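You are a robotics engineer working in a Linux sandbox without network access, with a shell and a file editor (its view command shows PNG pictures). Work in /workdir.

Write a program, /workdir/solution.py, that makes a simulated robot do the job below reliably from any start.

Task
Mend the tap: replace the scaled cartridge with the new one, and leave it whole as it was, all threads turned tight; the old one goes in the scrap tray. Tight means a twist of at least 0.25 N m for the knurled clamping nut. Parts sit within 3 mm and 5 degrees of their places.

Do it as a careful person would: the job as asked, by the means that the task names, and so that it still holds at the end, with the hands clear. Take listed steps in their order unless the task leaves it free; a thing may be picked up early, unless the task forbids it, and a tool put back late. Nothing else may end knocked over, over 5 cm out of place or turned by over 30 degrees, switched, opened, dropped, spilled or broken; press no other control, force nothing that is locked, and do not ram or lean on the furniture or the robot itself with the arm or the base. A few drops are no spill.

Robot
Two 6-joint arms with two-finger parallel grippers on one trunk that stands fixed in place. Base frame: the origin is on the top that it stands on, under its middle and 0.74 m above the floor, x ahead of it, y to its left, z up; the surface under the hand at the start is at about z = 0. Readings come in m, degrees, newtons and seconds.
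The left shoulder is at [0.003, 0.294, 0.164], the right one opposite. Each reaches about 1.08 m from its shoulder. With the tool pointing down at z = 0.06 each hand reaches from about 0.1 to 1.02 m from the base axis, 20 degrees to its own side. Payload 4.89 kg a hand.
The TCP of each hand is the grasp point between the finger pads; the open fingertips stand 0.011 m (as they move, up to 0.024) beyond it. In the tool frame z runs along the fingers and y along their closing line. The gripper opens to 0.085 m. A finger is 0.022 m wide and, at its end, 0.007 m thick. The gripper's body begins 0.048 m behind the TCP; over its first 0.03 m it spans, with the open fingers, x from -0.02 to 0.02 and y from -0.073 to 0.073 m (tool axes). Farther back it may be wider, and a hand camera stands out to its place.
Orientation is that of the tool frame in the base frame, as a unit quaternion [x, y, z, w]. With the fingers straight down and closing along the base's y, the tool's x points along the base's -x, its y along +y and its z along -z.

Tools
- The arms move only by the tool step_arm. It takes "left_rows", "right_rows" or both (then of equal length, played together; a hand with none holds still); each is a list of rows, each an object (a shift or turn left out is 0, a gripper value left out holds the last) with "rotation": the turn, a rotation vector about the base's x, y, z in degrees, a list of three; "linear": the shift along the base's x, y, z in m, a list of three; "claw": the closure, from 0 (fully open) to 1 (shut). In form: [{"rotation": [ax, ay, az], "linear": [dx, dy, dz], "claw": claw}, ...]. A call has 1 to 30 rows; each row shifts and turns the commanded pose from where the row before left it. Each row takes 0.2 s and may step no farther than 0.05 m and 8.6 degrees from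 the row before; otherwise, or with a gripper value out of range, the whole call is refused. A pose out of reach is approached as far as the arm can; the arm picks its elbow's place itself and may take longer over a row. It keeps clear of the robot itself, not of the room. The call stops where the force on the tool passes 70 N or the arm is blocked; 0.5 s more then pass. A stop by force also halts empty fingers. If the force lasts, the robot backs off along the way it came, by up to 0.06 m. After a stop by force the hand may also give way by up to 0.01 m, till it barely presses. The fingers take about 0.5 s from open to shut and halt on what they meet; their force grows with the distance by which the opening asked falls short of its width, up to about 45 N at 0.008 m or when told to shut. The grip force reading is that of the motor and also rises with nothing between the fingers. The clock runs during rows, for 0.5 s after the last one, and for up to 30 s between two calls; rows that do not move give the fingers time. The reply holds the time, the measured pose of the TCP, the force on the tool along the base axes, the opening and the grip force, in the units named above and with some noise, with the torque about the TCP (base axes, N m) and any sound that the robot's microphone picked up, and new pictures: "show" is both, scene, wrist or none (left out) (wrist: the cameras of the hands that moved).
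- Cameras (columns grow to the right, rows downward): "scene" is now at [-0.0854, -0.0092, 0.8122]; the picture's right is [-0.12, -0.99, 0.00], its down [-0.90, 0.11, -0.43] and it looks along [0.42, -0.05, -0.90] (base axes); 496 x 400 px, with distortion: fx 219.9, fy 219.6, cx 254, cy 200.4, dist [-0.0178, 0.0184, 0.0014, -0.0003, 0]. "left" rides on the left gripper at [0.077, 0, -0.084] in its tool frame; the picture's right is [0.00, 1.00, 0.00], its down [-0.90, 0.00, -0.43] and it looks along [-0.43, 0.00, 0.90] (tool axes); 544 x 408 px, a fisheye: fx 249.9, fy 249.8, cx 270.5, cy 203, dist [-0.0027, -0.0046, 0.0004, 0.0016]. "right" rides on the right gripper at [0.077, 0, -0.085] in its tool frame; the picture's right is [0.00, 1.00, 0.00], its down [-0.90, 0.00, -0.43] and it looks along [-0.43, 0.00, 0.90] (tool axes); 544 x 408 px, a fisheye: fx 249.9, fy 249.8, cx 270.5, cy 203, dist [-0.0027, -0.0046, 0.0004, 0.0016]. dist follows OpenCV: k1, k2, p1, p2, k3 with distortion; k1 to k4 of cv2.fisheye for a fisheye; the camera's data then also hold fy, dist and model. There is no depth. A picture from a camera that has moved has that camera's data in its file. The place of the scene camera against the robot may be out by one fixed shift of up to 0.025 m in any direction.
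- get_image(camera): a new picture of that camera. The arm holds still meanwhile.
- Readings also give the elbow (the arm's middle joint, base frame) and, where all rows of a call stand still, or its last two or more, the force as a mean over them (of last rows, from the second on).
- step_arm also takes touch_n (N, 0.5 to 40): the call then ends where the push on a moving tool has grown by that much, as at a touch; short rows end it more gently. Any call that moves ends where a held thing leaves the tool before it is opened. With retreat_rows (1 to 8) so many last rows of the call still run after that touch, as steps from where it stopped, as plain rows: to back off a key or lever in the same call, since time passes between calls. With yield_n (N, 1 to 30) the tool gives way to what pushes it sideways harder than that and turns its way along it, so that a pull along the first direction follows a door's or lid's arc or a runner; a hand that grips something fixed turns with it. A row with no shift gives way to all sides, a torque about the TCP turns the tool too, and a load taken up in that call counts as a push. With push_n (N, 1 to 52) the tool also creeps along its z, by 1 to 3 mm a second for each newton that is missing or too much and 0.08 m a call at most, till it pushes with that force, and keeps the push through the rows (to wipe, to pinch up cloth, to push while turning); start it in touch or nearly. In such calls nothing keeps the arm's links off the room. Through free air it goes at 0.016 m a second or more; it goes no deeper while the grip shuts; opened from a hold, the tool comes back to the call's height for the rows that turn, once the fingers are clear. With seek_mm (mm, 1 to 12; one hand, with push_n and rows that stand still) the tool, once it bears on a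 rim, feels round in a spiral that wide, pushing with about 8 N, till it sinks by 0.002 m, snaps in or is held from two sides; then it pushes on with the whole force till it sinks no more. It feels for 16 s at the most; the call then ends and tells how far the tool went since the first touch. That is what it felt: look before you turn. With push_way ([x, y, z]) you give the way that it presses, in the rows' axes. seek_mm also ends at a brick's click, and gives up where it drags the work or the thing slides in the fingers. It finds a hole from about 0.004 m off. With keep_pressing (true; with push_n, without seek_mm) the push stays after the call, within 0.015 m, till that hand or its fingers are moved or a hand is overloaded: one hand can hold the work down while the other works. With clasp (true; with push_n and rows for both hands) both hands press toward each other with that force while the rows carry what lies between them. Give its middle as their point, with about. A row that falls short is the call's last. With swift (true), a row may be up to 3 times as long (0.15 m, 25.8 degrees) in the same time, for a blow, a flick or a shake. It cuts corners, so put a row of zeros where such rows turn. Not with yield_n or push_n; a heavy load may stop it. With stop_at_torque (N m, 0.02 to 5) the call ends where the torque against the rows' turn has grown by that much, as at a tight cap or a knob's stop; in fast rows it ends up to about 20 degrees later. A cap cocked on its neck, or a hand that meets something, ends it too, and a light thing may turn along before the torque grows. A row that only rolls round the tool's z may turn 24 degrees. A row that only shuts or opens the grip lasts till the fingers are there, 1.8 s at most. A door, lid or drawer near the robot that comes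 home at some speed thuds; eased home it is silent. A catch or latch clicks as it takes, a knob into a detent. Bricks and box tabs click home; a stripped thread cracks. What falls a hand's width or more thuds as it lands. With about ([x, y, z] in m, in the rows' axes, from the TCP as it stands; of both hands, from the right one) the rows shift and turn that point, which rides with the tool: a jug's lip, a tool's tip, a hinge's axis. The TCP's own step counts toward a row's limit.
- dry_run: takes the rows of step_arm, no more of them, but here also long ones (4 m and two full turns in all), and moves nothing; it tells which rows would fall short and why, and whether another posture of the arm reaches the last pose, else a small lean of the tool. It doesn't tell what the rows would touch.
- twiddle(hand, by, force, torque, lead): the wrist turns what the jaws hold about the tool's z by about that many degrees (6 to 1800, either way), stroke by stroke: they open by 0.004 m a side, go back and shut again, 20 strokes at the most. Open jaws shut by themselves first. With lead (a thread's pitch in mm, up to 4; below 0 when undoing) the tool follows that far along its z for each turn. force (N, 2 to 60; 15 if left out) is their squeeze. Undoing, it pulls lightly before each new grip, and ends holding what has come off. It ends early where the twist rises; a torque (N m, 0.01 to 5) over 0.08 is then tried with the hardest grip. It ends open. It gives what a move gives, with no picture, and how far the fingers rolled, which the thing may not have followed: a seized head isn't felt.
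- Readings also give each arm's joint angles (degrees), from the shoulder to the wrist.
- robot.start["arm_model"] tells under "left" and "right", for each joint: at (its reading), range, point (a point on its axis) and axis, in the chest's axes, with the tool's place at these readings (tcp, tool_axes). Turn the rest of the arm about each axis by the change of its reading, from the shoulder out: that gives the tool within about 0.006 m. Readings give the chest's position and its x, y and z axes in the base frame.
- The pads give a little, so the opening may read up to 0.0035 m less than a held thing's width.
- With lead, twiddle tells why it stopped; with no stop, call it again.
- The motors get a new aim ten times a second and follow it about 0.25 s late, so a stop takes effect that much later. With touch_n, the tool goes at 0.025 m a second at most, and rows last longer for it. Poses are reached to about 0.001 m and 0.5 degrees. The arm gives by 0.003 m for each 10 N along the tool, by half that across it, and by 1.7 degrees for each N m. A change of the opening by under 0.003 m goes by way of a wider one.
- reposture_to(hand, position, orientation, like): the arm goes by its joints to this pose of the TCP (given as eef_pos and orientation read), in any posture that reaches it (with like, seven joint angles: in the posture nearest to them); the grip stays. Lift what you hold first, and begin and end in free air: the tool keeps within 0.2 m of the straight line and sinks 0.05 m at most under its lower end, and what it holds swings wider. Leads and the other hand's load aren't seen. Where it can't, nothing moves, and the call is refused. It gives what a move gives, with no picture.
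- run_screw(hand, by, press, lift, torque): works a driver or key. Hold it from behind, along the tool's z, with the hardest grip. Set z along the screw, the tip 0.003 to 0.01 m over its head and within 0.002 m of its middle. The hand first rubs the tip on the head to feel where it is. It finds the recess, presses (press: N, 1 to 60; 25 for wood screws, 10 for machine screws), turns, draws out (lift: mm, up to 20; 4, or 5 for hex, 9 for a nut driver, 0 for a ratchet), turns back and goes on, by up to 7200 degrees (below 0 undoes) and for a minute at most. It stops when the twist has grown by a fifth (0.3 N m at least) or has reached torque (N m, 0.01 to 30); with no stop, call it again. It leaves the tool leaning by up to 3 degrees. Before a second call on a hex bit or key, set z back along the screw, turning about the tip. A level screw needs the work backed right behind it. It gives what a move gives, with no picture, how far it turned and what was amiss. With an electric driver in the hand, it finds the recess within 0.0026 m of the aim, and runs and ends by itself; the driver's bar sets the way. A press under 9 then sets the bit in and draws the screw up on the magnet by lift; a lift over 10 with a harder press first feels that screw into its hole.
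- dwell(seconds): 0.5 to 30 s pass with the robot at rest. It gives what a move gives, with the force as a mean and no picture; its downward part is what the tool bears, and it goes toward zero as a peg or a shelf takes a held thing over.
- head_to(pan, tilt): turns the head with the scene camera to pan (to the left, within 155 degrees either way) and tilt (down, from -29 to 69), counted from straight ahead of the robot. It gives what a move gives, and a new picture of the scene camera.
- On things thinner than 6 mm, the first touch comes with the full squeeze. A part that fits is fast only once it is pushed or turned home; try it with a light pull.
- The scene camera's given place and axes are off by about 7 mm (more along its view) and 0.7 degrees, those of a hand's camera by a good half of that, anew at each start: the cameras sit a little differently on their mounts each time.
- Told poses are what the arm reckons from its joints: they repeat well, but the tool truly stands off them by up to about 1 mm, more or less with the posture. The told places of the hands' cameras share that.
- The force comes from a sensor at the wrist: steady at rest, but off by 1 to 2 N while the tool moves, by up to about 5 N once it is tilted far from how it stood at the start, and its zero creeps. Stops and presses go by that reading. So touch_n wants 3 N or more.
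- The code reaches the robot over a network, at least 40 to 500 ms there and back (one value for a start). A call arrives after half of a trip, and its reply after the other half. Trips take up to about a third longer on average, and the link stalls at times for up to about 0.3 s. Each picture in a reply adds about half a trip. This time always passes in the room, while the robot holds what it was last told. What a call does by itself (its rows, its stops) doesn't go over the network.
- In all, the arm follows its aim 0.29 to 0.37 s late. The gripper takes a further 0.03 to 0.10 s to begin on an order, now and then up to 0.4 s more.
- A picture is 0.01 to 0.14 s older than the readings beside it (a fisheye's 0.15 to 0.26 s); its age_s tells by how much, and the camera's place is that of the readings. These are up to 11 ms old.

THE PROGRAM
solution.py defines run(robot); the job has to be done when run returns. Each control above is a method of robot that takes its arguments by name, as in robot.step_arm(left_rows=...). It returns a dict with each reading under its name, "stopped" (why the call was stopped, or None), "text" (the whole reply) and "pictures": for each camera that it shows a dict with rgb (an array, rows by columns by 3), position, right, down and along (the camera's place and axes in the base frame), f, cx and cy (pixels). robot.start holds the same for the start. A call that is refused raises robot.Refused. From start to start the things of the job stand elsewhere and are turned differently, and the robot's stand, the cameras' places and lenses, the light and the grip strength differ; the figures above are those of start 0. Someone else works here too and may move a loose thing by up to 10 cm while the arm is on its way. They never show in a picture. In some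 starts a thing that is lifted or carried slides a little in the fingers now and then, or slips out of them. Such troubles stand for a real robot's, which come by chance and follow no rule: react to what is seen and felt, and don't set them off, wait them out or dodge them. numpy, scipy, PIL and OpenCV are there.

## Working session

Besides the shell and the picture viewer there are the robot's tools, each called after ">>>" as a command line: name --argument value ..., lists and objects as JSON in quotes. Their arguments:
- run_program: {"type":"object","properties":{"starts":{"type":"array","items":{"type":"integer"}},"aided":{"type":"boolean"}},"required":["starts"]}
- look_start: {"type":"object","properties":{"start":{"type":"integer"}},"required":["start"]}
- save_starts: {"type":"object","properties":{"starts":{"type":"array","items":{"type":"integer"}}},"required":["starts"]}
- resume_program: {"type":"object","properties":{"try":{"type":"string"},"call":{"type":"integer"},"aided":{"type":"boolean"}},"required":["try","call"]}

Start 0 reads:
t: 0.0
left_eef_pos: [0.4664, 0.0872, 0.406]
left_orientation: [0.0, 1.0, 0.0, 0.0]
left_contact_force: [0.0, 0.0, 0.0]
left_moment: [0.0, 0.0, 0.0]
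left_gripper_width: 0.085
left_grasp_force: 0.0
left_joint angles: [24.5, 2.8, 0.0, 78.5, 81.3, 90.0, 24.5]
left_elbow: [0.0759, 0.4049, 0.5888]
right_eef_pos: [0.5554, -0.3327, 0.3605]
right_orientation: [0.0, 1.0, 0.0, 0.0]
right_contact_force: [0.0, 0.0, 0.0]
right_moment: [0.0, 0.0, 0.0]
right_gripper_width: 0.085
right_grasp_force: 0.2
right_joint angles: [-5.4, -0.9, 0.0, 88.9, 88.0, 90.0, -5.4]
right_elbow: [0.054, -0.4119, 0.5891]
chest position: [0.0001, 0.0001, 0.1639]
chest axes: [[1.0, -0.0002, 0.0], [0.0002, 1.0, 0.0], [0.0, 0.0, 1.0]]
head pan, tilt: [-7.0, 64.7]
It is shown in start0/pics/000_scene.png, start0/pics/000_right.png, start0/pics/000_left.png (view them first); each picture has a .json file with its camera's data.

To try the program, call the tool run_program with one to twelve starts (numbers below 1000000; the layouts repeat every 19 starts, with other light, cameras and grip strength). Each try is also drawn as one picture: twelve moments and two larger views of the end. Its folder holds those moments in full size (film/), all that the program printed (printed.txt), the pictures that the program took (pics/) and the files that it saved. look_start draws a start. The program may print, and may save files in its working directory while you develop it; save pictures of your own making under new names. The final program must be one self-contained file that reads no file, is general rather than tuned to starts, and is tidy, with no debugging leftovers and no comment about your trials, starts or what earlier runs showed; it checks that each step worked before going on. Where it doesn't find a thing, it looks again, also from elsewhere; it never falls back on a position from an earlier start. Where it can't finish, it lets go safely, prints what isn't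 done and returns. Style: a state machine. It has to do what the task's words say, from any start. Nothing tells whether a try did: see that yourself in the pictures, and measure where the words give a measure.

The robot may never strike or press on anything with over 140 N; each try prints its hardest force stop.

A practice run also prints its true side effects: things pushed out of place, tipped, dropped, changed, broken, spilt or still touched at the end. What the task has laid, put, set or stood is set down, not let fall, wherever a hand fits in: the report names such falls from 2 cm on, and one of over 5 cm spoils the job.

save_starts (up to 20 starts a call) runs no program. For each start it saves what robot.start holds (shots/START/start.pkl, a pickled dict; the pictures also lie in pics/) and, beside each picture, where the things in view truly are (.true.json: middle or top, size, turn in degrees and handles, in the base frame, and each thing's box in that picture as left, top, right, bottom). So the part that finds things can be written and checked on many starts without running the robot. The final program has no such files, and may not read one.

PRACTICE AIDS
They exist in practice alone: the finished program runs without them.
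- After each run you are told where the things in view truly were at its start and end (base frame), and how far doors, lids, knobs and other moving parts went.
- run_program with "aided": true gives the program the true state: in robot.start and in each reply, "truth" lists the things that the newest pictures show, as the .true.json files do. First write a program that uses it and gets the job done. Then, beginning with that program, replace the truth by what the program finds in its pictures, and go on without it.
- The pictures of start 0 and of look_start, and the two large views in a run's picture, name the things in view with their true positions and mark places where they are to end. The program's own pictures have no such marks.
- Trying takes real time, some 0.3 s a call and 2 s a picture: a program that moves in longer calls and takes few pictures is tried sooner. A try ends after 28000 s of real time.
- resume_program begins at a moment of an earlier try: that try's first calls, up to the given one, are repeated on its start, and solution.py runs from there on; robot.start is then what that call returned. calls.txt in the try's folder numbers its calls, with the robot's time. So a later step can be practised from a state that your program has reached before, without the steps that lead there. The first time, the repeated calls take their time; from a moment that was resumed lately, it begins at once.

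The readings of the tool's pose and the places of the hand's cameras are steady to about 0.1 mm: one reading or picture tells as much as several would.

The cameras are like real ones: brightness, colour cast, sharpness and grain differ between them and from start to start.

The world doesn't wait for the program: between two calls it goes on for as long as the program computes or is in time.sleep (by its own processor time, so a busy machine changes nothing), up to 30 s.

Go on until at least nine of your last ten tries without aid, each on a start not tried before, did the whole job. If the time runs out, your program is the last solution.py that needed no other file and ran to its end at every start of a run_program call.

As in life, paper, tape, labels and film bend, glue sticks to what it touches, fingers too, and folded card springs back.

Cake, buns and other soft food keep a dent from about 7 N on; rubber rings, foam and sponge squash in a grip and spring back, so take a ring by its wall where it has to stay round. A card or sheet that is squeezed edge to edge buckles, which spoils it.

```bash
cd /workdir; ls -laR . | head -50; cat start0/pics/*.json; nproc; python3 -c "import cv2,scipy,numpy;print(cv2.__version__,scipy.__version__,numpy.__version__)"
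```

```text
.:
total 16
drwxr-xr-x  4 agent agent 4096 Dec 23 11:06 .
drwxr-xr-x 22 root  root  4096 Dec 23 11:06 ..
drwxr-xr-x  2 agent agent 4096 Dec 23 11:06 pics
drwxr-xr-x  3 agent agent 4096 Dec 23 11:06 start0

./pics:
total 8
drwxr-xr-x 2 agent agent 4096 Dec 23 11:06 .
drwxr-xr-x 4 agent agent 4096 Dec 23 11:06 ..

./start0:
total 12
drwxr-xr-x 3 agent agent 4096 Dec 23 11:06 .
drwxr-xr-x 4 agent agent 4096 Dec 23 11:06 ..
drwxr-xr-x 2 agent agent 4096 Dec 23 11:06 pics

./start0/pics:
total 900
drwxr-xr-x 2 agent agent   4096 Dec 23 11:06 .
drwxr-xr-x 3 agent agent   4096 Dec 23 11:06 ..
-rw-r--r-- 1 agent agent    269 Jan  1  1970 000_left.json
-rw-r--r-- 1 agent agent 288215 Jan  1  1970 000_left.png
-rw-r--r-- 1 agent agent    274 Jan  1  1970 000_right.json
-rw-r--r-- 1 agent agent 303251 Jan  1  1970 000_right.png
-rw-r--r-- 1 agent agent    279 Jan  1  1970 000_scene.json
-rw-r--r-- 1 agent agent 301603 Jan  1  1970 000_scene.png
{"position": [0.39, 0.0871, 0.4905], "right": [-0.0001, 1.0, 0.0005], "down": [0.903, -0.0002, 0.4295], "along": [0.4295, 0.0005, -0.903], "f": 249.9, "cx": 270.5, "cy": 203.0, "fy": 249.8, "dist": [-0.0027, -0.0046, 0.0004, 0.0016], "model": "fisheye", "age_s": 0.197}{"position": [0.4781, -0.3326, 0.4452], "right": [-0.0001, 1.0, 0.0008], "down": [0.9033, -0.0003, 0.4291], "along": [0.4291, 0.0008, -0.9033], "f": 249.9, "cx": 270.5, "cy": 203.0, "fy": 249.8, "dist": [-0.0027, -0.0046, 0.0004, 0.0016], "model": "fisheye", "age_s": 0.214}{"position": [-0.0854, -0.0092, 0.8122], "right": [-0.1227, -0.9924, 0.0], "down": [-0.8976, 0.111, -0.4267], "along": [0.4235, -0.0524, -0.9044], "f": 219.9, "cx": 254.0, "cy": 200.4, "fy": 219.6, "dist": [-0.0178, 0.0184, 0.0014, -0.0003, 0], "model": "radial", "age_s": 0.022}2
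4.12.0 1.16.1 2.3.5
```

View /workdir/start0/pics/000_scene.png

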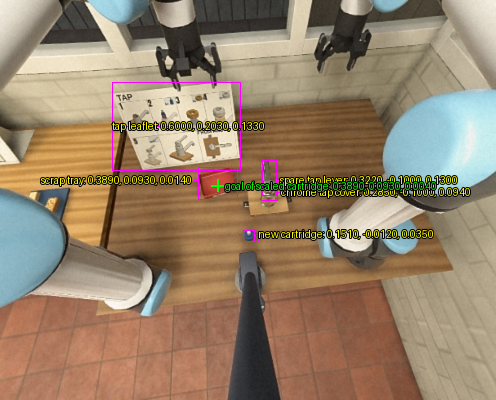

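View /workdir/start0/pics/000_right.png

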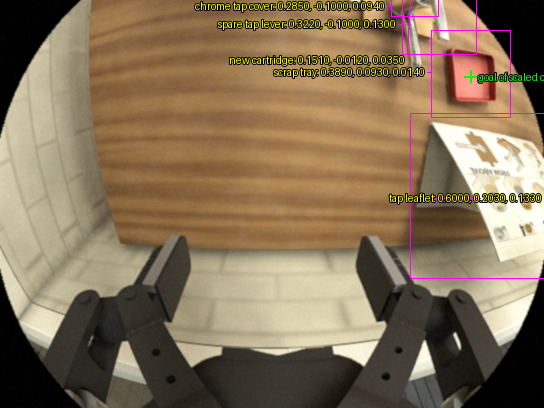

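View /workdir/start0/pics/000_left.png

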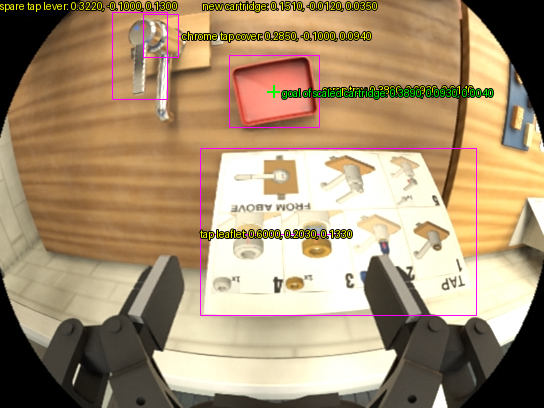

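>>> save_starts --starts '[0,1,2,3,4,5,6,7,8,9,10,11,12,13,14,15,16,17,18]'

```text
shots/0: start.pkl, pics/000_scene.true.json, pics/000_right.true.json, pics/000_left.true.json
shots/1: start.pkl, pics/000_scene.true.json, pics/000_right.true.json, pics/000_left.true.json
shots/2: start.pkl, pics/000_scene.true.json, pics/000_right.true.json, pics/000_left.true.json
shots/3: start.pkl, pics/000_scene.true.json, pics/000_right.true.json, pics/000_left.true.json
shots/4: start.pkl, pics/000_scene.true.json, pics/000_right.true.json, pics/000_left.true.json
shots/5: start.pkl, pics/000_scene.true.json, pics/000_right.true.json, pics/000_left.true.json
shots/6: start.pkl, pics/000_scene.true.json, pics/000_right.true.json, pics/000_left.true.json
shots/7: start.pkl, pics/000_scene.true.json, pics/000_right.true.json, pics/000_left.true.json
shots/8: start.pkl, pics/000_scene.true.json, pics/000_right.true.json, pics/000_left.true.json
shots/9: start.pkl, pics/000_scene.true.json, pics/000_right.true.json, pics/000_left.true.json
shots/10: start.pkl, pics/000_scene.true.json, pics/000_right.true.json, pics/000_left.true.json
shots/11: start.pkl, pics/000_scene.true.json, pics/000_right.true.json, pics/000_left.true.json
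shots/12: start.pkl, pics/000_scene.true.json, pics/000_right.true.json, pics/000_left.true.json
shots/13: start.pkl, pics/000_scene.true.json, pics/000_right.true.json, pics/000_left.true.json
shots/14: start.pkl, pics/000_scene.true.json, pics/000_right.true.json, pics/000_left.true.json
shots/15: start.pkl, pics/000_scene.true.json, pics/000_right.true.json, pics/000_left.true.json
shots/16: start.pkl, pics/000_scene.true.json, pics/000_right.true.json, pics/000_left.true.json
shots/17: start.pkl, pics/000_scene.true.json, pics/000_right.true.json, pics/000_left.true.json
shots/18: start.pkl, pics/000_scene.true.json, pics/000_right.true.json, pics/000_left.true.json
```

```bash
cd /workdir; ls shots/0 shots/0/pics; cat shots/0/pics/000_scene.true.json; echo; python3 -c "
import pickle
s=pickle.load(open('shots/0/start.pkl','rb'))
for k,v in s.items():
    if k=='pictures':
        for c,p in v.items(): print(c,{a:(b if a!='rgb' else b.shape) for a,b in p.items()})
    else: print(k,':',v)
"
```

```text
shots/0:
pics
start.pkl

shots/0/pics:
000_left.json
000_left.png
000_left.true.json
000_right.json
000_right.png
000_right.true.json
000_scene.json
000_scene.png
000_scene.true.json
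{"time_s": 0.0, "things": [{"name": "new cartridge", "centre": [0.151, -0.012, 0.035], "size": [0.041, 0.035, 0.07], "yaw": -72.0, "tilt": 0, "foot_top_z": [0.0, 0.07], "box": [243, 230, 254, 241]}, {"name": "chrome tap cover", "centre": [0.285, -0.1, 0.094], "size": [0.056, 0.056, 0.028], "yaw": -90.0, "tilt": 0, "foot_top_z": [0.08, 0.109], "box": [261, 186, 277, 200]}, {"name": "spare tap lever", "centre": [0.322, -0.1, 0.13], "size": [0.046, 0.12, 0.04], "yaw": -90.0, "tilt": 0, "foot_top_z": [0.11, 0.151], "box": [262, 160, 276, 195]}, {"name": "scrap tray", "top": [0.389, 0.093, 0.004], "size": [0.128, 0.098], "yaw": -80.0}, {"name": "tap leaflet", "centre": [0.6, 0.203, 0.133], "size": [0.42, 0.193, 0.265], "yaw": -88.0, "tilt": 0, "foot_top_z": [0.0, 0.265], "box": [112, 82, 240, 170]}, {"name": "scrap tray", "centre": [0.389, 0.093, 0.014], "size": [0.14, 0.11, 0.028], "yaw": -80.0, "tilt": 0, "foot_top_z": [0.0, 0.028], "box": [198, 167, 237, 199]}]}
stopped : None
text : t: 0.0
left_eef_pos: [0.4664, 0.0872, 0.406]
left_orientation: [0.0, 1.0, 0.0, 0.0]
left_contact_force: [0.0, 0.0, 0.0]
left_moment: [0.0, 0.0, 0.0]
left_gripper_width: 0.085
left_grasp_force: 0.0
left_joint angles: [24.5, 2.8, 0.0, 78.5, 81.3, 90.0, 24.5]
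left_elbow: [0.0759, 0.4049, 0.5888]
right_eef_pos: [0.5554, -0.3327, 0.3605]
right_orientation: [0.0, 1.0, 0.0, 0.0]
right_contact_force: [0.0, 0.0, 0.0]
right_moment: [0.0, 0.0, 0.0]
right_gripper_width: 0.085
right_grasp_force: 0.2
right_joint angles: [-5.4, -0.9, 0.0, 88.9, 88.0, 90.0, -5.4]
right_elbow: [0.054, -0.4119, 0.5891]
chest position: [0.0001, 0.0001, 0.1639]
chest axes: [[1.0, -0.0002, 0.0], [0.0002, 1.0, 0.0], [0.0, 0.0, 1.0]]
head pan, tilt: [-7.0, 64.7]
t : 0.0
left_eef_pos : [0.4664, 0.0872, 0.406]
left_orientation : [0.0, 1.0, 0.0, 0.0]
left_contact_force : [0.0, 0.0, 0.0]
left_moment : [0.0, 0.0, 0.0]
left_gripper_width : 0.085
left_grasp_force : 0.0
left_joint angles : [24.5, 2.8, 0.0, 78.5, 81.3, 90.0, 24.5]
left_elbow : [0.0759, 0.4049, 0.5888]
right_eef_pos : [0.5554, -0.3327, 0.3605]
right_orientation : [0.0, 1.0, 0.0, 0.0]
right_contact_force : [0.0, 0.0, 0.0]
right_moment : [0.0, 0.0, 0.0]
right_gripper_width : 0.085
right_grasp_force : 0.2
right_joint angles : [-5.4, -0.9, 0.0, 88.9, 88.0, 90.0, -5.4]
right_elbow : [0.054, -0.4119, 0.5891]
chest position : [0.0001, 0.0001, 0.1639]
chest axes : [[1.0, -0.0002, 0.0], [0.0002, 1.0, 0.0], [0.0, 0.0, 1.0]]
head pan, tilt : [-7.0, 64.7]
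scene {'position': array([-0.0854, -0.0092,  0.8122]), 'right': array([-0.1227, -0.9924,  0.    ]), 'down': array([-0.8976,  0.111 , -0.4267]), 'along': array([ 0.4235, -0.0524, -0.9044]), 'f': 219.9, 'cx': 254.0, 'cy': 200.4, 'fy': 219.6, 'dist': array([-0.0178,  0.0184,  0.0014, -0.0003,  0.    ]), 'model': 'radial', 'age_s': 0.022, 'rgb': (400, 496, 3)}
right {'position': array([ 0.4781, -0.3326,  0.4452]), 'right': array([-1.e-04,  1.e+00,  8.e-04]), 'down': array([ 9.033e-01, -3.000e-04,  4.291e-01]), 'along': array([ 4.291e-01,  8.000e-04, -9.033e-01]), 'f': 249.9, 'cx': 270.5, 'cy': 203.0, 'fy': 249.8, 'dist': array([-0.0027, -0.0046,  0.0004,  0.0016]), 'model': 'fisheye', 'age_s': 0.214, 'rgb': (408, 544, 3)}
left {'position': array([0.39  , 0.0871, 0.4905]), 'right': array([-1.e-04,  1.e+00,  5.e-04]), 'down': array([ 9.030e-01, -2.000e-04,  4.295e-01]), 'along': array([ 4.295e-01,  5.000e-04, -9.030e-01]), 'f': 249.9, 'cx': 270.5, 'cy': 203.0, 'fy': 249.8, 'dist': array([-0.0027, -0.0046,  0.0004,  0.0016]), 'model': 'fisheye', 'age_s': 0.197, 'rgb': (408, 544, 3)}
arm_model : {'left': {'at': [24.52, 2.76, 0.0, 78.53, 81.29, 89.98, 24.48], 'range': [[-170.0, 170.0], [-95.0, 112.0], [0.0, 0.0], [2.0, 164.0], [-66.0, 273.0], [-170.0, 170.0], [-175.0, 175.0]], 'point': [[0.06, 0.42, 0.0], [0.0027, 0.2944, 0.0], [0.0027, 0.2944, 0.0], [0.0757, 0.4051, 0.4245], [0.4282, 0.2444, 0.4839], [0.3755, 0.1288, 0.4839], [0.4665, 0.0873, 0.3839]], 'axis': [[0.0, 0.0, -1.0], [0.415, 0.9098, 0.0], [0.0, 0.0, 0.0], [0.415, 0.9098, 0.0], [-0.415, -0.9098, 0.0], [0.9098, -0.415, 0.0001], [0.0001, 0.0004, 1.0]], 'slides': [False, False, False, False, False, False, False], 'tcp': [0.4665, 0.0872, 0.2419], 'tool_axes': [[-1.0, 0.0006, 0.0001], [0.0006, 1.0, -0.0004], [-0.0001, -0.0004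, -1.0]]}, 'right': {'at': [-5.41, -0.9, 0.0, 88.91, 88.0, 90.0, -5.39], 'range': [[-170.0, 170.0], [-95.0, 112.0], [0.0, 0.0], [2.0, 164.0], [-66.0, 273.0], [-170.0, 170.0], [-175.0, 175.0]], 'point': [[0.06, -0.42, 0.0], [0.073, -0.2826, 0.0], [0.073, -0.2826, 0.0], [0.054, -0.4124, 0.425], [0.444, -0.4493, 0.4386], [0.456, -0.3229, 0.4386], [0.5555, -0.3323, 0.3385]], 'axis': [[0.0, 0.0, 1.0], [0.0942, 0.9955, 0.0], [0.0, 0.0, 0.0], [0.0942, 0.9955, 0.0], [-0.0942, -0.9955, 0.0], [-0.9955, 0.0942, 0.0002], [-0.0002, -0.0001, -1.0]], 'slides': [False, False, False, False, False, False, False], 'tcp': [0.5555, -0.3323, 0.1965], 'tool_axes': [[-1.0, 0.0003, 0.0002], [0.0003, 1.0, -0.0001], [-0.0002, -0.0001, -1.0]]}}
```

```bash
cd /workdir; python3 -c "
import pickle,json,numpy as np
from PIL import Image
ims=[]
for i in range(19):
    s=pickle.load(open(f'shots/{i}/start.pkl','rb'))
    t=json.load(open(f'shots/{i}/pics/000_scene.true.json'))
    print(i,s['left_eef_pos'],s['right_eef_pos'],s['head pan, tilt'],s['chest position'],s['pictures']['scene']['position'],s['pictures']['scene']['rgb'].shape,s['pictures']['scene']['f'],s['pictures']['left']['rgb'].shape,s['pictures']['left']['f'])
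    for o in (t if isinstance(t,list) else t.get('things',t)): print('    ',o)
    ims.append(np.array(Image.fromarray(s['pictures']['scene']['rgb']).resize((496,400))))
ims.append(ims[0]*0)
Image.fromarray(np.vstack([np.hstack(ims[i*4:i*4+4]) for i in range(5)])).save('all_scene.png')
" | cut -c1-260
```

```text
0 [0.4664, 0.0872, 0.406] [0.5554, -0.3327, 0.3605] [-7.0, 64.7] [0.0001, 0.0001, 0.1639] [-0.0854 -0.0092  0.8122] (400, 496, 3) 219.9 (408, 544, 3) 249.9
     {'name': 'new cartridge', 'centre': [0.151, -0.012, 0.035], 'size': [0.041, 0.035, 0.07], 'yaw': -72.0, 'tilt': 0, 'foot_top_z': [0.0, 0.07], 'box': [243, 230, 254, 241]}
     {'name': 'chrome tap cover', 'centre': [0.285, -0.1, 0.094], 'size': [0.056, 0.056, 0.028], 'yaw': -90.0, 'tilt': 0, 'foot_top_z': [0.08, 0.109], 'box': [261, 186, 277, 200]}
     {'name': 'spare tap lever', 'centre': [0.322, -0.1, 0.13], 'size': [0.046, 0.12, 0.04], 'yaw': -90.0, 'tilt': 0, 'foot_top_z': [0.11, 0.151], 'box': [262, 160, 276, 195]}
     {'name': 'scrap tray', 'top': [0.389, 0.093, 0.004], 'size': [0.128, 0.098], 'yaw': -80.0}
     {'name': 'tap leaflet', 'centre': [0.6, 0.203, 0.133], 'size': [0.42, 0.193, 0.265], 'yaw': -88.0, 'tilt': 0, 'foot_top_z': [0.0, 0.265], 'box': [112, 82, 240, 170]}
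     {'name': 'scrap tray', 'centre': [0.389, 0.093, 0.014], 'size': [0.14, 0.11, 0.028], 'yaw': -80.0, 'tilt': 0, 'foot_top_z': [0.0, 0.028], 'box': [198, 167, 237, 199]}
1 [0.4612, 0.1147, 0.4205] [0.5204, -0.3614, 0.4113] [7.0, 61.7] [-0.0001, -0.0, 0.1639] [-0.0801  0.0098  0.8165] (400, 496, 3) 234.7 (408, 544, 3) 249.9
     {'name': 'new cartridge', 'centre': [0.38, -0.181, 0.035], 'size': [0.041, 0.035, 0.07], 'yaw': -72.0, 'tilt': 0, 'foot_top_z': [0.0, 0.07], 'box': [309, 195, 321, 208]}
     {'name': 'chrome tap cover', 'centre': [0.285, -0.1, 0.094], 'size': [0.056, 0.056, 0.028], 'yaw': -90.0, 'tilt': 0, 'foot_top_z': [0.08, 0.109], 'box': [287, 207, 305, 223]}
     {'name': 'spare tap lever', 'centre': [0.322, -0.1, 0.13], 'size': [0.046, 0.12, 0.04], 'yaw': -90.0, 'tilt': 0, 'foot_top_z': [0.11, 0.151], 'box': [290, 181, 305, 217]}
     {'name': 'scrap tray', 'top': [0.31, 0.197, 0.004], 'size': [0.128, 0.098], 'yaw': -97.0}
     {'name': 'tap leaflet', 'centre': [0.597, 0.043, 0.133], 'size': [0.42, 0.193, 0.265], 'yaw': -106.0, 'tilt': 0, 'foot_top_z': [0.0, 0.265], 'box': [211, 83, 329, 187]}
     {'name': 'scrap tray', 'centre': [0.31, 0.197, 0.014], 'size': [0.14, 0.11, 0.028], 'yaw': -97.0, 'tilt': 0, 'foot_top_z': [0.0, 0.028], 'box': [193, 191, 236, 225]}
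2 [0.4794, 0.2919, 0.4064] [0.4493, -0.1534, 0.4088] [-1.1, 63.4] [-0.0, 0.0002, 0.1641] [-0.0825 -0.0014  0.814 ] (400, 496, 3) 228.0 (408, 544, 3) 249.9
     {'name': 'new cartridge', 'centre': [0.228, 0.158, 0.035], 'size': [0.041, 0.035, 0.07], 'yaw': 179.0, 'tilt': 0, 'foot_top_z': [0.0, 0.07], 'box': [205, 211, 215, 223]}
     {'name': 'chrome tap cover', 'centre': [0.285, -0.05, 0.094], 'size': [0.056, 0.056, 0.028], 'yaw': -90.0, 'tilt': 0, 'foot_top_z': [0.08, 0.109], 'box': [259, 189, 275, 203]}
     {'name': 'spare tap lever', 'centre': [0.322, -0.05, 0.13], 'size': [0.046, 0.12, 0.04], 'yaw': -90.0, 'tilt': 0, 'foot_top_z': [0.11, 0.151], 'box': [261, 163, 274, 197]}
     {'name': 'scrap tray', 'top': [0.375, 0.155, 0.004], 'size': [0.128, 0.098], 'yaw': -111.0}
     {'name': 'tap leaflet', 'centre': [0.588, 0.197, 0.133], 'size': [0.42, 0.193, 0.265], 'yaw': -87.0, 'tilt': 0, 'foot_top_z': [0.0, 0.265], 'box': [136, 82, 257, 165]}
     {'name': 'scrap tray', 'centre': [0.375, 0.155, 0.014], 'size': [0.14, 0.11, 0.028], 'yaw': -111.0, 'tilt': 0, 'foot_top_z': [0.0, 0.028], 'box': [193, 167, 235, 201]}
3 [0.461, 0.1134, 0.3859] [0.6071, -0.3004, 0.3621] [1.0, 65.3] [-0.0002, 0.0001, 0.164] [-0.0859  0.0012  0.8115] (400, 496, 3) 204.7 (408, 544, 3) 249.9
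     {'name': 'new cartridge', 'centre': [0.137, -0.031, 0.035], 'size': [0.041, 0.035, 0.07], 'yaw': 113.0, 'tilt': 0, 'foot_top_z': [0.0, 0.07], 'box': [255, 222, 265, 233]}
     {'name': 'chrome tap cover', 'centre': [0.285, -0.1, 0.094], 'size': [0.056, 0.056, 0.028], 'yaw': -90.0, 'tilt': 0, 'foot_top_z': [0.08, 0.109], 'box': [270, 183, 285, 195]}
     {'name': 'spare tap lever', 'centre': [0.322, -0.1, 0.13], 'size': [0.046, 0.12, 0.04], 'yaw': -90.0, 'tilt': 0, 'foot_top_z': [0.11, 0.151], 'box': [273, 159, 285, 190]}
     {'name': 'scrap tray', 'top': [0.36, 0.187, 0.004], 'size': [0.128, 0.098], 'yaw': -124.0}
     {'name': 'tap leaflet', 'centre': [0.634, 0.043, 0.133], 'size': [0.42, 0.193, 0.265], 'yaw': -93.0, 'tilt': 0, 'foot_top_z': [0.0, 0.265], 'box': [196, 76, 298, 152]}
     {'name': 'scrap tray', 'centre': [0.36, 0.187, 0.014], 'size': [0.14, 0.11, 0.028], 'yaw': -124.0, 'tilt': 0, 'foot_top_z': [0.0, 0.028], 'box': [192, 162, 230, 196]}
4 [0.5466, 0.1265, 0.3385] [0.567, -0.366, 0.3859] [16.3, 65.1] [0.0, 0.0001, 0.1639] [-0.0886  0.0209  0.8117] (400, 496, 3) 232.8 (408, 544, 3) 249.9
     {'name': 'new cartridge', 'centre': [0.381, 0.04, 0.035], 'size': [0.041, 0.035, 0.07], 'yaw': 148.0, 'tilt': 0, 'foot_top_z': [0.0, 0.07], 'box': [278, 172, 288, 186]}
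     {'name': 'chrome tap cover', 'centre': [0.285, -0.1, 0.094], 'size': [0.056, 0.056, 0.028], 'yaw': -90.0, 'tilt': 0, 'foot_top_z': [0.08, 0.109], 'box': [310, 195, 329, 212]}
     {'name': 'spare tap lever', 'centre': [0.322, -0.1, 0.13], 'size': [0.046, 0.12, 0.04], 'yaw': -90.0, 'tilt': 0, 'foot_top_z': [0.11, 0.151], 'box': [314, 170, 331, 207]}
     {'name': 'scrap tray', 'top': [0.214, 0.181, 0.004], 'size': [0.128, 0.098], 'yaw': -106.0}
     {'name': 'tap leaflet', 'centre': [0.619, 0.149, 0.133], 'size': [0.42, 0.193, 0.265], 'yaw': -82.0, 'tilt': 0, 'foot_top_z': [0.0, 0.265], 'box': [216, 62, 337, 154]}
5 [0.5316, 0.1796, 0.3821] [0.4608, -0.3195, 0.3779] [-3.7, 65.7] [0.0, 0.0, 0.1639] [-0.0867 -0.0048  0.811 ] (400, 496, 3) 195.1 (408, 544, 3) 249.9
     {'name': 'new cartridge', 'centre': [0.343, 0.006, 0.035], 'size': [0.041, 0.035, 0.07], 'yaw': -42.0, 'tilt': 0, 'foot_top_z': [0.0, 0.07], 'box': [242, 183, 250, 195]}
     {'name': 'chrome tap cover', 'centre': [0.235, -0.1, 0.094], 'size': [0.056, 0.056, 0.028], 'yaw': -90.0, 'tilt': 0, 'foot_top_z': [0.08, 0.109], 'box': [266, 199, 281, 211]}
     {'name': 'spare tap lever', 'centre': [0.272, -0.1, 0.13], 'size': [0.046, 0.12, 0.04], 'yaw': -90.0, 'tilt': 0, 'foot_top_z': [0.11, 0.151], 'box': [268, 175, 280, 206]}
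     {'name': 'scrap tray', 'top': [0.226, 0.182, 0.004], 'size': [0.128, 0.098], 'yaw': -66.0}
     {'name': 'tap leaflet', 'centre': [0.548, 0.152, 0.133], 'size': [0.42, 0.193, 0.265], 'yaw': -89.0, 'tilt': 0, 'foot_top_z': [0.0, 0.265], 'box': [149, 101, 259, 177]}
6 [0.5413, 0.1488, 0.3749] [0.4853, -0.2811, 0.4309] [2.5, 65.0] [-0.0, 0.0, 0.1638] [-0.0853  0.0032  0.812 ] (400, 496, 3) 222.3 (408, 544, 3) 249.9
     {'name': 'new cartridge', 'centre': [0.138, 0.028, 0.035], 'size': [0.041, 0.035, 0.07], 'yaw': -73.0, 'tilt': 0, 'foot_top_z': [0.0, 0.07], 'box': [247, 232, 259, 244]}
     {'name': 'chrome tap cover', 'centre': [0.285, -0.1, 0.094], 'size': [0.056, 0.056, 0.028], 'yaw': -90.0, 'tilt': 0, 'foot_top_z': [0.08, 0.109], 'box': [282, 188, 299, 203]}
     {'name': 'spare tap lever', 'centre': [0.322, -0.1, 0.13], 'size': [0.046, 0.12, 0.04], 'yaw': -90.0, 'tilt': 0, 'foot_top_z': [0.11, 0.151], 'box': [285, 163, 299, 197]}
     {'name': 'scrap tray', 'top': [0.232, 0.233, 0.004], 'size': [0.128, 0.098], 'yaw': -94.0}
     {'name': 'tap leaflet', 'centre': [0.583, 0.032, 0.133], 'size': [0.42, 0.193, 0.265], 'yaw': -87.0, 'tilt': 0, 'foot_top_z': [0.0, 0.265], 'box': [197, 83, 315, 162]}
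7 [0.5434, 0.1391, 0.3374] [0.5298, -0.3462, 0.3958] [14.5, 61.2] [0.0001, 0.0002, 0.1641] [-0.0813  0.0204  0.8172] (400, 496, 3) 255.7 (408, 544, 3) 249.9
     {'name': 'new cartridge', 'centre': [0.25, 0.028, 0.035], 'size': [0.041, 0.035, 0.07], 'yaw': 131.0, 'tilt': 0, 'foot_top_z': [0.0, 0.07], 'box': [272, 224, 284, 238]}
     {'name': 'chrome tap cover', 'centre': [0.285, -0.1, 0.094], 'size': [0.056, 0.056, 0.028], 'yaw': -90.0, 'tilt': 0, 'foot_top_z': [0.08, 0.109], 'box': [312, 214, 332, 232]}
     {'name': 'spare tap lever', 'centre': [0.322, -0.1, 0.13], 'size': [0.046, 0.12, 0.04], 'yaw': -90.0, 'tilt': 0, 'foot_top_z': [0.11, 0.151], 'box': [316, 187, 333, 227]}
     {'name': 'scrap tray', 'top': [0.381, 0.222, 0.004], 'size': [0.128, 0.098], 'yaw': -86.0}
     {'name': 'tap leaflet', 'centre': [0.626, 0.247, 0.133], 'size': [0.42, 0.193, 0.265], 'yaw': -108.0, 'tilt': 0, 'foot_top_z': [0.0, 0.265], 'box': [192, 58, 306, 178]}
     {'name': 'scrap tray', 'centre': [0.381, 0.222, 0.014], 'size': [0.14, 0.11, 0.028], 'yaw': -86.0, 'tilt': 0, 'foot_top_z': [0.0, 0.028], 'box': [212, 172, 255, 205]}
8 [0.4691, 0.0749, 0.436] [0.6411, -0.3975, 0.3288] [3.9, 64.7] [-0.0001, 0.0001, 0.1642] [-0.0849  0.0051  0.8124] (400, 496, 3) 251.5 (408, 544, 3) 249.9
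     {'name': 'new cartridge', 'centre': [0.172, -0.057, 0.035], 'size': [0.041, 0.035, 0.07], 'yaw': -116.0, 'tilt': 0, 'foot_top_z': [0.0, 0.07], 'box': [272, 228, 284, 241]}
     {'name': 'chrome tap cover', 'centre': [0.285, -0.1, 0.094], 'size': [0.056, 0.056, 0.028], 'yaw': -90.0, 'tilt': 0, 'foot_top_z': [0.08, 0.109], 'box': [285, 188, 304, 205]}
     {'name': 'spare tap lever', 'centre': [0.322, -0.1, 0.13], 'size': [0.046, 0.12, 0.04], 'yaw': -90.0, 'tilt': 0, 'foot_top_z': [0.11, 0.151], 'box': [288, 160, 304, 199]}
     {'name': 'scrap tray', 'top': [0.233, 0.115, 0.004], 'size': [0.128, 0.098], 'yaw': -27.0}
     {'name': 'tap leaflet', 'centre': [0.591, 0.166, 0.133], 'size': [0.42, 0.193, 0.265], 'yaw': -83.0, 'tilt': 0, 'foot_top_z': [0.0, 0.265], 'box': [155, 65, 284, 155]}
9 [0.6007, 0.2198, 0.3387] [0.5168, -0.2194, 0.3775] [-1.5, 63.6] [-0.0001, -0.0002, 0.1641] [-0.0829 -0.002   0.8137] (400, 496, 3) 231.7 (408, 544, 3) 249.9
     {'name': 'new cartridge', 'centre': [0.209, 0.061, 0.035], 'size': [0.041, 0.035, 0.07], 'yaw': 177.0, 'tilt': 0, 'foot_top_z': [0.0, 0.07], 'box': [229, 214, 240, 227]}
     {'name': 'chrome tap cover', 'centre': [0.285, -0.1, 0.094], 'size': [0.056, 0.056, 0.028], 'yaw': -90.0, 'tilt': 0, 'foot_top_z': [0.08, 0.109], 'box': [271, 186, 288, 201]}
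     {'name': 'spare tap lever', 'centre': [0.322, -0.1, 0.13], 'size': [0.046, 0.12, 0.04], 'yaw': -90.0, 'tilt': 0, 'foot_top_z': [0.11, 0.151], 'box': [274, 160, 288, 195]}
     {'name': 'scrap tray', 'top': [0.369, 0.223, 0.004], 'size': [0.128, 0.098], 'yaw': -96.0}
     {'name': 'tap leaflet', 'centre': [0.591, 0.129, 0.133], 'size': [0.42, 0.193, 0.265], 'yaw': -90.0, 'tilt': 0, 'foot_top_z': [0.0, 0.265], 'box': [153, 79, 272, 161]}
     {'name': 'scrap tray', 'centre': [0.369, 0.223, 0.014], 'size': [0.14, 0.11, 0.028], 'yaw': -96.0, 'tilt': 0, 'foot_top_z': [0.0, 0.028], 'box': [174, 170, 215, 199]}
10 [0.5918, 0.2047, 0.3462] [0.5119, -0.2296, 0.3623] [10.2, 62.2] [0.0001, 0.0001, 0.1641] [-0.0817  0.0142  0.8157] (400, 496, 3) 213.7 (408, 544, 3) 249.9
     {'name': 'new cartridge', 'centre': [0.398, 0.037, 0.035], 'size': [0.041, 0.035, 0.07], 'yaw': -80.0, 'tilt': 0, 'foot_top_z': [0.0, 0.07], 'box': [264, 181, 273, 193]}
     {'name': 'chrome tap cover', 'centre': [0.285, -0.1, 0.094], 'size': [0.056, 0.056, 0.028], 'yaw': -90.0, 'tilt': 0, 'foot_top_z': [0.08, 0.109], 'box': [293, 202, 309, 217]}
     {'name': 'spare tap lever', 'centre': [0.322, -0.1, 0.13], 'size': [0.046, 0.12, 0.04], 'yaw': -90.0, 'tilt': 0, 'foot_top_z': [0.11, 0.151], 'box': [296, 179, 310, 213]}
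     {'name': 'scrap tray', 'top': [0.304, 0.174, 0.004], 'size': [0.128, 0.098], 'yaw': -80.0}
     {'name': 'tap leaflet', 'centre': [0.644, 0.09, 0.133], 'size': [0.42, 0.193, 0.265], 'yaw': -100.0, 'tilt': 0, 'foot_top_z': [0.0, 0.265], 'box': [217, 80, 324, 173]}
     {'name': 'scrap tray', 'centre': [0.304, 0.174, 0.014], 'size': [0.14, 0.11, 0.028], 'yaw': -80.0, 'tilt': 0, 'foot_top_z': [0.0, 0.028], 'box': [215, 190, 249, 216]}
11 [0.4562, 0.1305, 0.4326] [0.5876, -0.4101, 0.3431] [-11.3, 68.8] [0.0001, 0.0001, 0.1641] [-0.0934 -0.0133  0.8073] (400, 496, 3) 265.8 (408, 544, 3) 249.9
     {'name': 'new cartridge', 'centre': [0.132, -0.138, 0.035], 'size': [0.041, 0.035, 0.07], 'yaw': 141.0, 'tilt': 0, 'foot_top_z': [0.0, 0.07], 'box': [279, 214, 292, 229]}
     {'name': 'chrome tap cover', 'centre': [0.235, -0.05, 0.094], 'size': [0.056, 0.056, 0.028], 'yaw': -90.0, 'tilt': 0, 'foot_top_z': [0.08, 0.109], 'box': [241, 182, 261, 197]}
     {'name': 'spare tap lever', 'centre': [0.272, -0.05, 0.13], 'size': [0.046, 0.12, 0.04], 'yaw': -90.0, 'tilt': 0, 'foot_top_z': [0.11, 0.151], 'box': [241, 149, 259, 191]}
     {'name': 'scrap tray', 'top': [0.336, 0.143, 0.004], 'size': [0.128, 0.098], 'yaw': -128.0}
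     {'name': 'tap leaflet', 'centre': [0.563, 0.07, 0.133], 'size': [0.42, 0.193, 0.265], 'yaw': -82.0, 'tilt': 0, 'foot_top_z': [0.0, 0.265], 'box': [106, 32, 265, 161]}
     {'name': 'scrap tray', 'centre': [0.336, 0.143, 0.014], 'size': [0.14, 0.11, 0.028], 'yaw': -128.0, 'tilt': 0, 'foot_top_z': [0.0, 0.028], 'box': [161, 157, 214, 202]}
12 [0.5232, 0.2032, 0.4035] [0.5085, -0.2369, 0.4302] [-5.6, 66.0] [-0.0001, -0.0002, 0.1639] [-0.0874 -0.0071  0.8106] (400, 496, 3) 244.0 (408, 544, 3) 249.9
     {'name': 'new cartridge', 'centre': [0.11, 0.095, 0.035], 'size': [0.041, 0.035, 0.07], 'yaw': 78.0, 'tilt': 0, 'foot_top_z': [0.0, 0.07], 'box': [215, 238, 229, 251]}
     {'name': 'chrome tap cover', 'centre': [0.285, -0.05, 0.094], 'size': [0.056, 0.056, 0.028], 'yaw': -90.0, 'tilt': 0, 'foot_top_z': [0.08, 0.109], 'box': [252, 177, 270, 192]}
     {'name': 'spare tap lever', 'centre': [0.322, -0.05, 0.13], 'size': [0.046, 0.12, 0.04], 'yaw': -90.0, 'tilt': 0, 'foot_top_z': [0.11, 0.151], 'box': [253, 149, 268, 186]}
     {'name': 'scrap tray', 'top': [0.289, 0.192, 0.004], 'size': [0.128, 0.098], 'yaw': -116.0}
     {'name': 'tap leaflet', 'centre': [0.654, 0.12, 0.133], 'size': [0.42, 0.193, 0.265], 'yaw': -99.0, 'tilt': 0, 'foot_top_z': [0.0, 0.265], 'box': [137, 51, 261, 140]}
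13 [0.4472, 0.1602, 0.4091] [0.5, -0.2529, 0.3939] [13.7, 66.8] [0.0001, -0.0001, 0.164] [-0.0905  0.0169  0.8097] (400, 496, 3) 253.9 (408, 544, 3) 249.9
     {'name': 'new cartridge', 'centre': [0.381, 0.078, 0.035], 'size': [0.041, 0.035, 0.07], 'yaw': 141.0, 'tilt': 0, 'foot_top_z': [0.0, 0.07], 'box': [265, 159, 275, 174]}
     {'name': 'chrome tap cover', 'centre': [0.285, -0.1, 0.094], 'size': [0.056, 0.056, 0.028], 'yaw': -90.0, 'tilt': 0, 'foot_top_z': [0.08, 0.109], 'box': [311, 186, 330, 204]}
     {'name': 'spare tap lever', 'centre': [0.322, -0.1, 0.13], 'size': [0.046, 0.12, 0.04], 'yaw': -90.0, 'tilt': 0, 'foot_top_z': [0.11, 0.151], 'box': [315, 158, 333, 198]}
     {'name': 'scrap tray', 'top': [0.185, 0.088, 0.004], 'size': [0.128, 0.098], 'yaw': -116.0}
     {'name': 'tap leaflet', 'centre': [0.658, 0.017, 0.133], 'size': [0.42, 0.193, 0.265], 'yaw': -86.0, 'tilt': 0, 'foot_top_z': [0.0, 0.265], 'box': [244, 37, 382, 143]}
14 [0.5832, 0.4593, 0.3789] [0.4567, -0.13, 0.412] [4.9, 65.2] [0.0001, 0.0001, 0.1641] [-0.086   0.0064  0.8116] (400, 496, 3) 249.3 (408, 544, 3) 249.9
     {'name': 'new cartridge', 'centre': [0.141, 0.145, 0.035], 'size': [0.041, 0.035, 0.07], 'yaw': 167.0, 'tilt': 0, 'foot_top_z': [0.0, 0.07], 'box': [209, 226, 220, 240]}
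     {'name': 'chrome tap cover', 'centre': [0.285, 0.0, 0.094], 'size': [0.056, 0.056, 0.028], 'yaw': -90.0, 'tilt': 0, 'foot_top_z': [0.08, 0.109], 'box': [254, 183, 272, 198]}
     {'name': 'spare tap lever', 'centre': [0.322, 0.0, 0.13], 'size': [0.046, 0.12, 0.04], 'yaw': -90.0, 'tilt': 0, 'foot_top_z': [0.11, 0.151], 'box': [256, 154, 270, 191]}
     {'name': 'scrap tray', 'top': [0.316, 0.183, 0.004], 'size': [0.128, 0.098], 'yaw': -93.0}
     {'name': 'tap leaflet', 'centre': [0.588, 0.289, 0.133], 'size': [0.42, 0.193, 0.265], 'yaw': -81.0, 'tilt': 0, 'foot_top_z': [0.0, 0.265], 'box': [118, 60, 250, 150]}
15 [0.4636, 0.1032, 0.4208] [0.4638, -0.3157, 0.3564] [-3.9, 62.4] [0.0, -0.0, 0.164] [-0.081  -0.0054  0.8154] (400, 496, 3) 238.3 (408, 544, 3) 249.9
     {'name': 'new cartridge', 'centre': [0.166, -0.019, 0.035], 'size': [0.041, 0.035, 0.07], 'yaw': -126.0, 'tilt': 0, 'foot_top_z': [0.0, 0.07], 'box': [251, 234, 262, 247]}
     {'name': 'chrome tap cover', 'centre': [0.285, -0.1, 0.094], 'size': [0.056, 0.056, 0.028], 'yaw': -90.0, 'tilt': 0, 'foot_top_z': [0.08, 0.109], 'box': [269, 193, 286, 208]}
     {'name': 'spare tap lever', 'centre': [0.322, -0.1, 0.13], 'size': [0.046, 0.12, 0.04], 'yaw': -90.0, 'tilt': 0, 'foot_top_z': [0.11, 0.151], 'box': [271, 166, 286, 202]}
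     {'name': 'scrap tray', 'top': [0.381, 0.086, 0.004], 'size': [0.128, 0.098], 'yaw': 140.0}
     {'name': 'tap leaflet', 'centre': [0.638, 0.145, 0.133], 'size': [0.42, 0.193, 0.265], 'yaw': -102.0, 'tilt': 0, 'foot_top_z': [0.0, 0.265], 'box': [144, 73, 262, 164]}
     {'name': 'scrap tray', 'centre': [0.381, 0.086, 0.014], 'size': [0.14, 0.11, 0.028], 'yaw': 140.0, 'tilt': 0, 'foot_top_z': [0.0, 0.028], 'box': [202, 168, 246, 209]}
16 [0.5139, 0.304, 0.3351] [0.5229, -0.2036, 0.3454] [9.3, 64.8] [-0.0001, 0.0, 0.1639] [-0.086   0.0121  0.8122] (400, 496, 3) 217.2 (408, 544, 3) 249.9
     {'name': 'new cartridge', 'centre': [0.161, 0.095, 0.035], 'size': [0.041, 0.035, 0.07], 'yaw': 140.0, 'tilt': 0, 'foot_top_z': [0.0, 0.07], 'box': [240, 221, 250, 233]}
     {'name': 'chrome tap cover', 'centre': [0.235, -0.05, 0.094], 'size': [0.056, 0.056, 0.028], 'yaw': -90.0, 'tilt': 0, 'foot_top_z': [0.08, 0.109], 'box': [279, 200, 296, 216]}
     {'name': 'spare tap lever', 'centre': [0.272, -0.05, 0.13], 'size': [0.046, 0.12, 0.04], 'yaw': -90.0, 'tilt': 0, 'foot_top_z': [0.11, 0.151], 'box': [282, 176, 296, 211]}
     {'name': 'scrap tray', 'top': [0.214, 0.278, 0.004], 'size': [0.128, 0.098], 'yaw': -55.0}
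     {'name': 'tap leaflet', 'centre': [0.603, 0.153, 0.133], 'size': [0.42, 0.193, 0.265], 'yaw': -79.0, 'tilt': 0, 'foot_top_z': [0.0, 0.265], 'box': [192, 79, 303, 156]}
     {'name': 'scrap tray', 'centre': [0.214, 0.278, 0.014], 'size': [0.14, 0.11, 0.028], 'yaw': -55.0, 'tilt': 0, 'foot_top_z': [0.0, 0.028], 'box': [181, 189, 223, 222]}
17 [0.5177, 0.5131, 0.3542] [0.5595, -0.046, 0.3288] [11.8, 64.2] [0.0001, -0.0002, 0.164] [-0.0854  0.0155  0.8131] (400, 496, 3) 263.5 (408, 544, 3) 249.9
     {'name': 'new cartridge', 'centre': [0.104, 0.088, 0.035], 'size': [0.041, 0.035, 0.07], 'yaw': -52.0, 'tilt': 0, 'foot_top_z': [0.0, 0.07], 'box': [238, 241, 251, 254]}
     {'name': 'chrome tap cover', 'centre': [0.235, 0.0, 0.094], 'size': [0.056, 0.056, 0.028], 'yaw': -90.0, 'tilt': 0, 'foot_top_z': [0.08, 0.109], 'box': [273, 199, 293, 216]}
     {'name': 'spare tap lever', 'centre': [0.272, 0.0, 0.13], 'size': [0.046, 0.12, 0.04], 'yaw': -90.0, 'tilt': 0, 'foot_top_z': [0.11, 0.151], 'box': [275, 169, 293, 210]}
     {'name': 'scrap tray', 'top': [0.264, 0.318, 0.004], 'size': [0.128, 0.098], 'yaw': -95.0}
     {'name': 'tap leaflet', 'centre': [0.534, 0.135, 0.133], 'size': [0.42, 0.193, 0.265], 'yaw': -79.0, 'tilt': 0, 'foot_top_z': [0.0, 0.265], 'box': [192, 68, 330, 162]}
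18 [0.5369, 0.163, 0.3499] [0.4919, -0.2704, 0.4104] [-5.9, 64.9] [0.0, 0.0001, 0.1639] [-0.0855 -0.0077  0.8121] (400, 496, 3) 192.8 (408, 544, 3) 249.9
     {'name': 'new cartridge', 'centre': [0.149, -0.091, 0.035], 'size': [0.041, 0.035, 0.07], 'yaw': -54.0, 'tilt': 0, 'foot_top_z': [0.0, 0.07], 'box': [261, 220, 270, 230]}
     {'name': 'chrome tap cover', 'centre': [0.285, -0.05, 0.094], 'size': [0.056, 0.056, 0.028], 'yaw': -90.0, 'tilt': 0, 'foot_top_z': [0.08, 0.109], 'box': [246, 185, 260, 197]}
     {'name': 'spare tap lever', 'centre': [0.322, -0.05, 0.13], 'size': [0.046, 0.12, 0.04], 'yaw': -90.0, 'tilt': 0, 'foot_top_z': [0.11, 0.151], 'box': [248, 162, 259, 192]}
     {'name': 'scrap tray', 'top': [0.239, 0.2, 0.004], 'size': [0.128, 0.098], 'yaw': 7.0}
     {'name': 'tap leaflet', 'centre': [0.602, 0.224, 0.133], 'size': [0.42, 0.193, 0.265], 'yaw': -106.0, 'tilt': 0, 'foot_top_z': [0.0, 0.265], 'box': [135, 92, 239, 171]}
```

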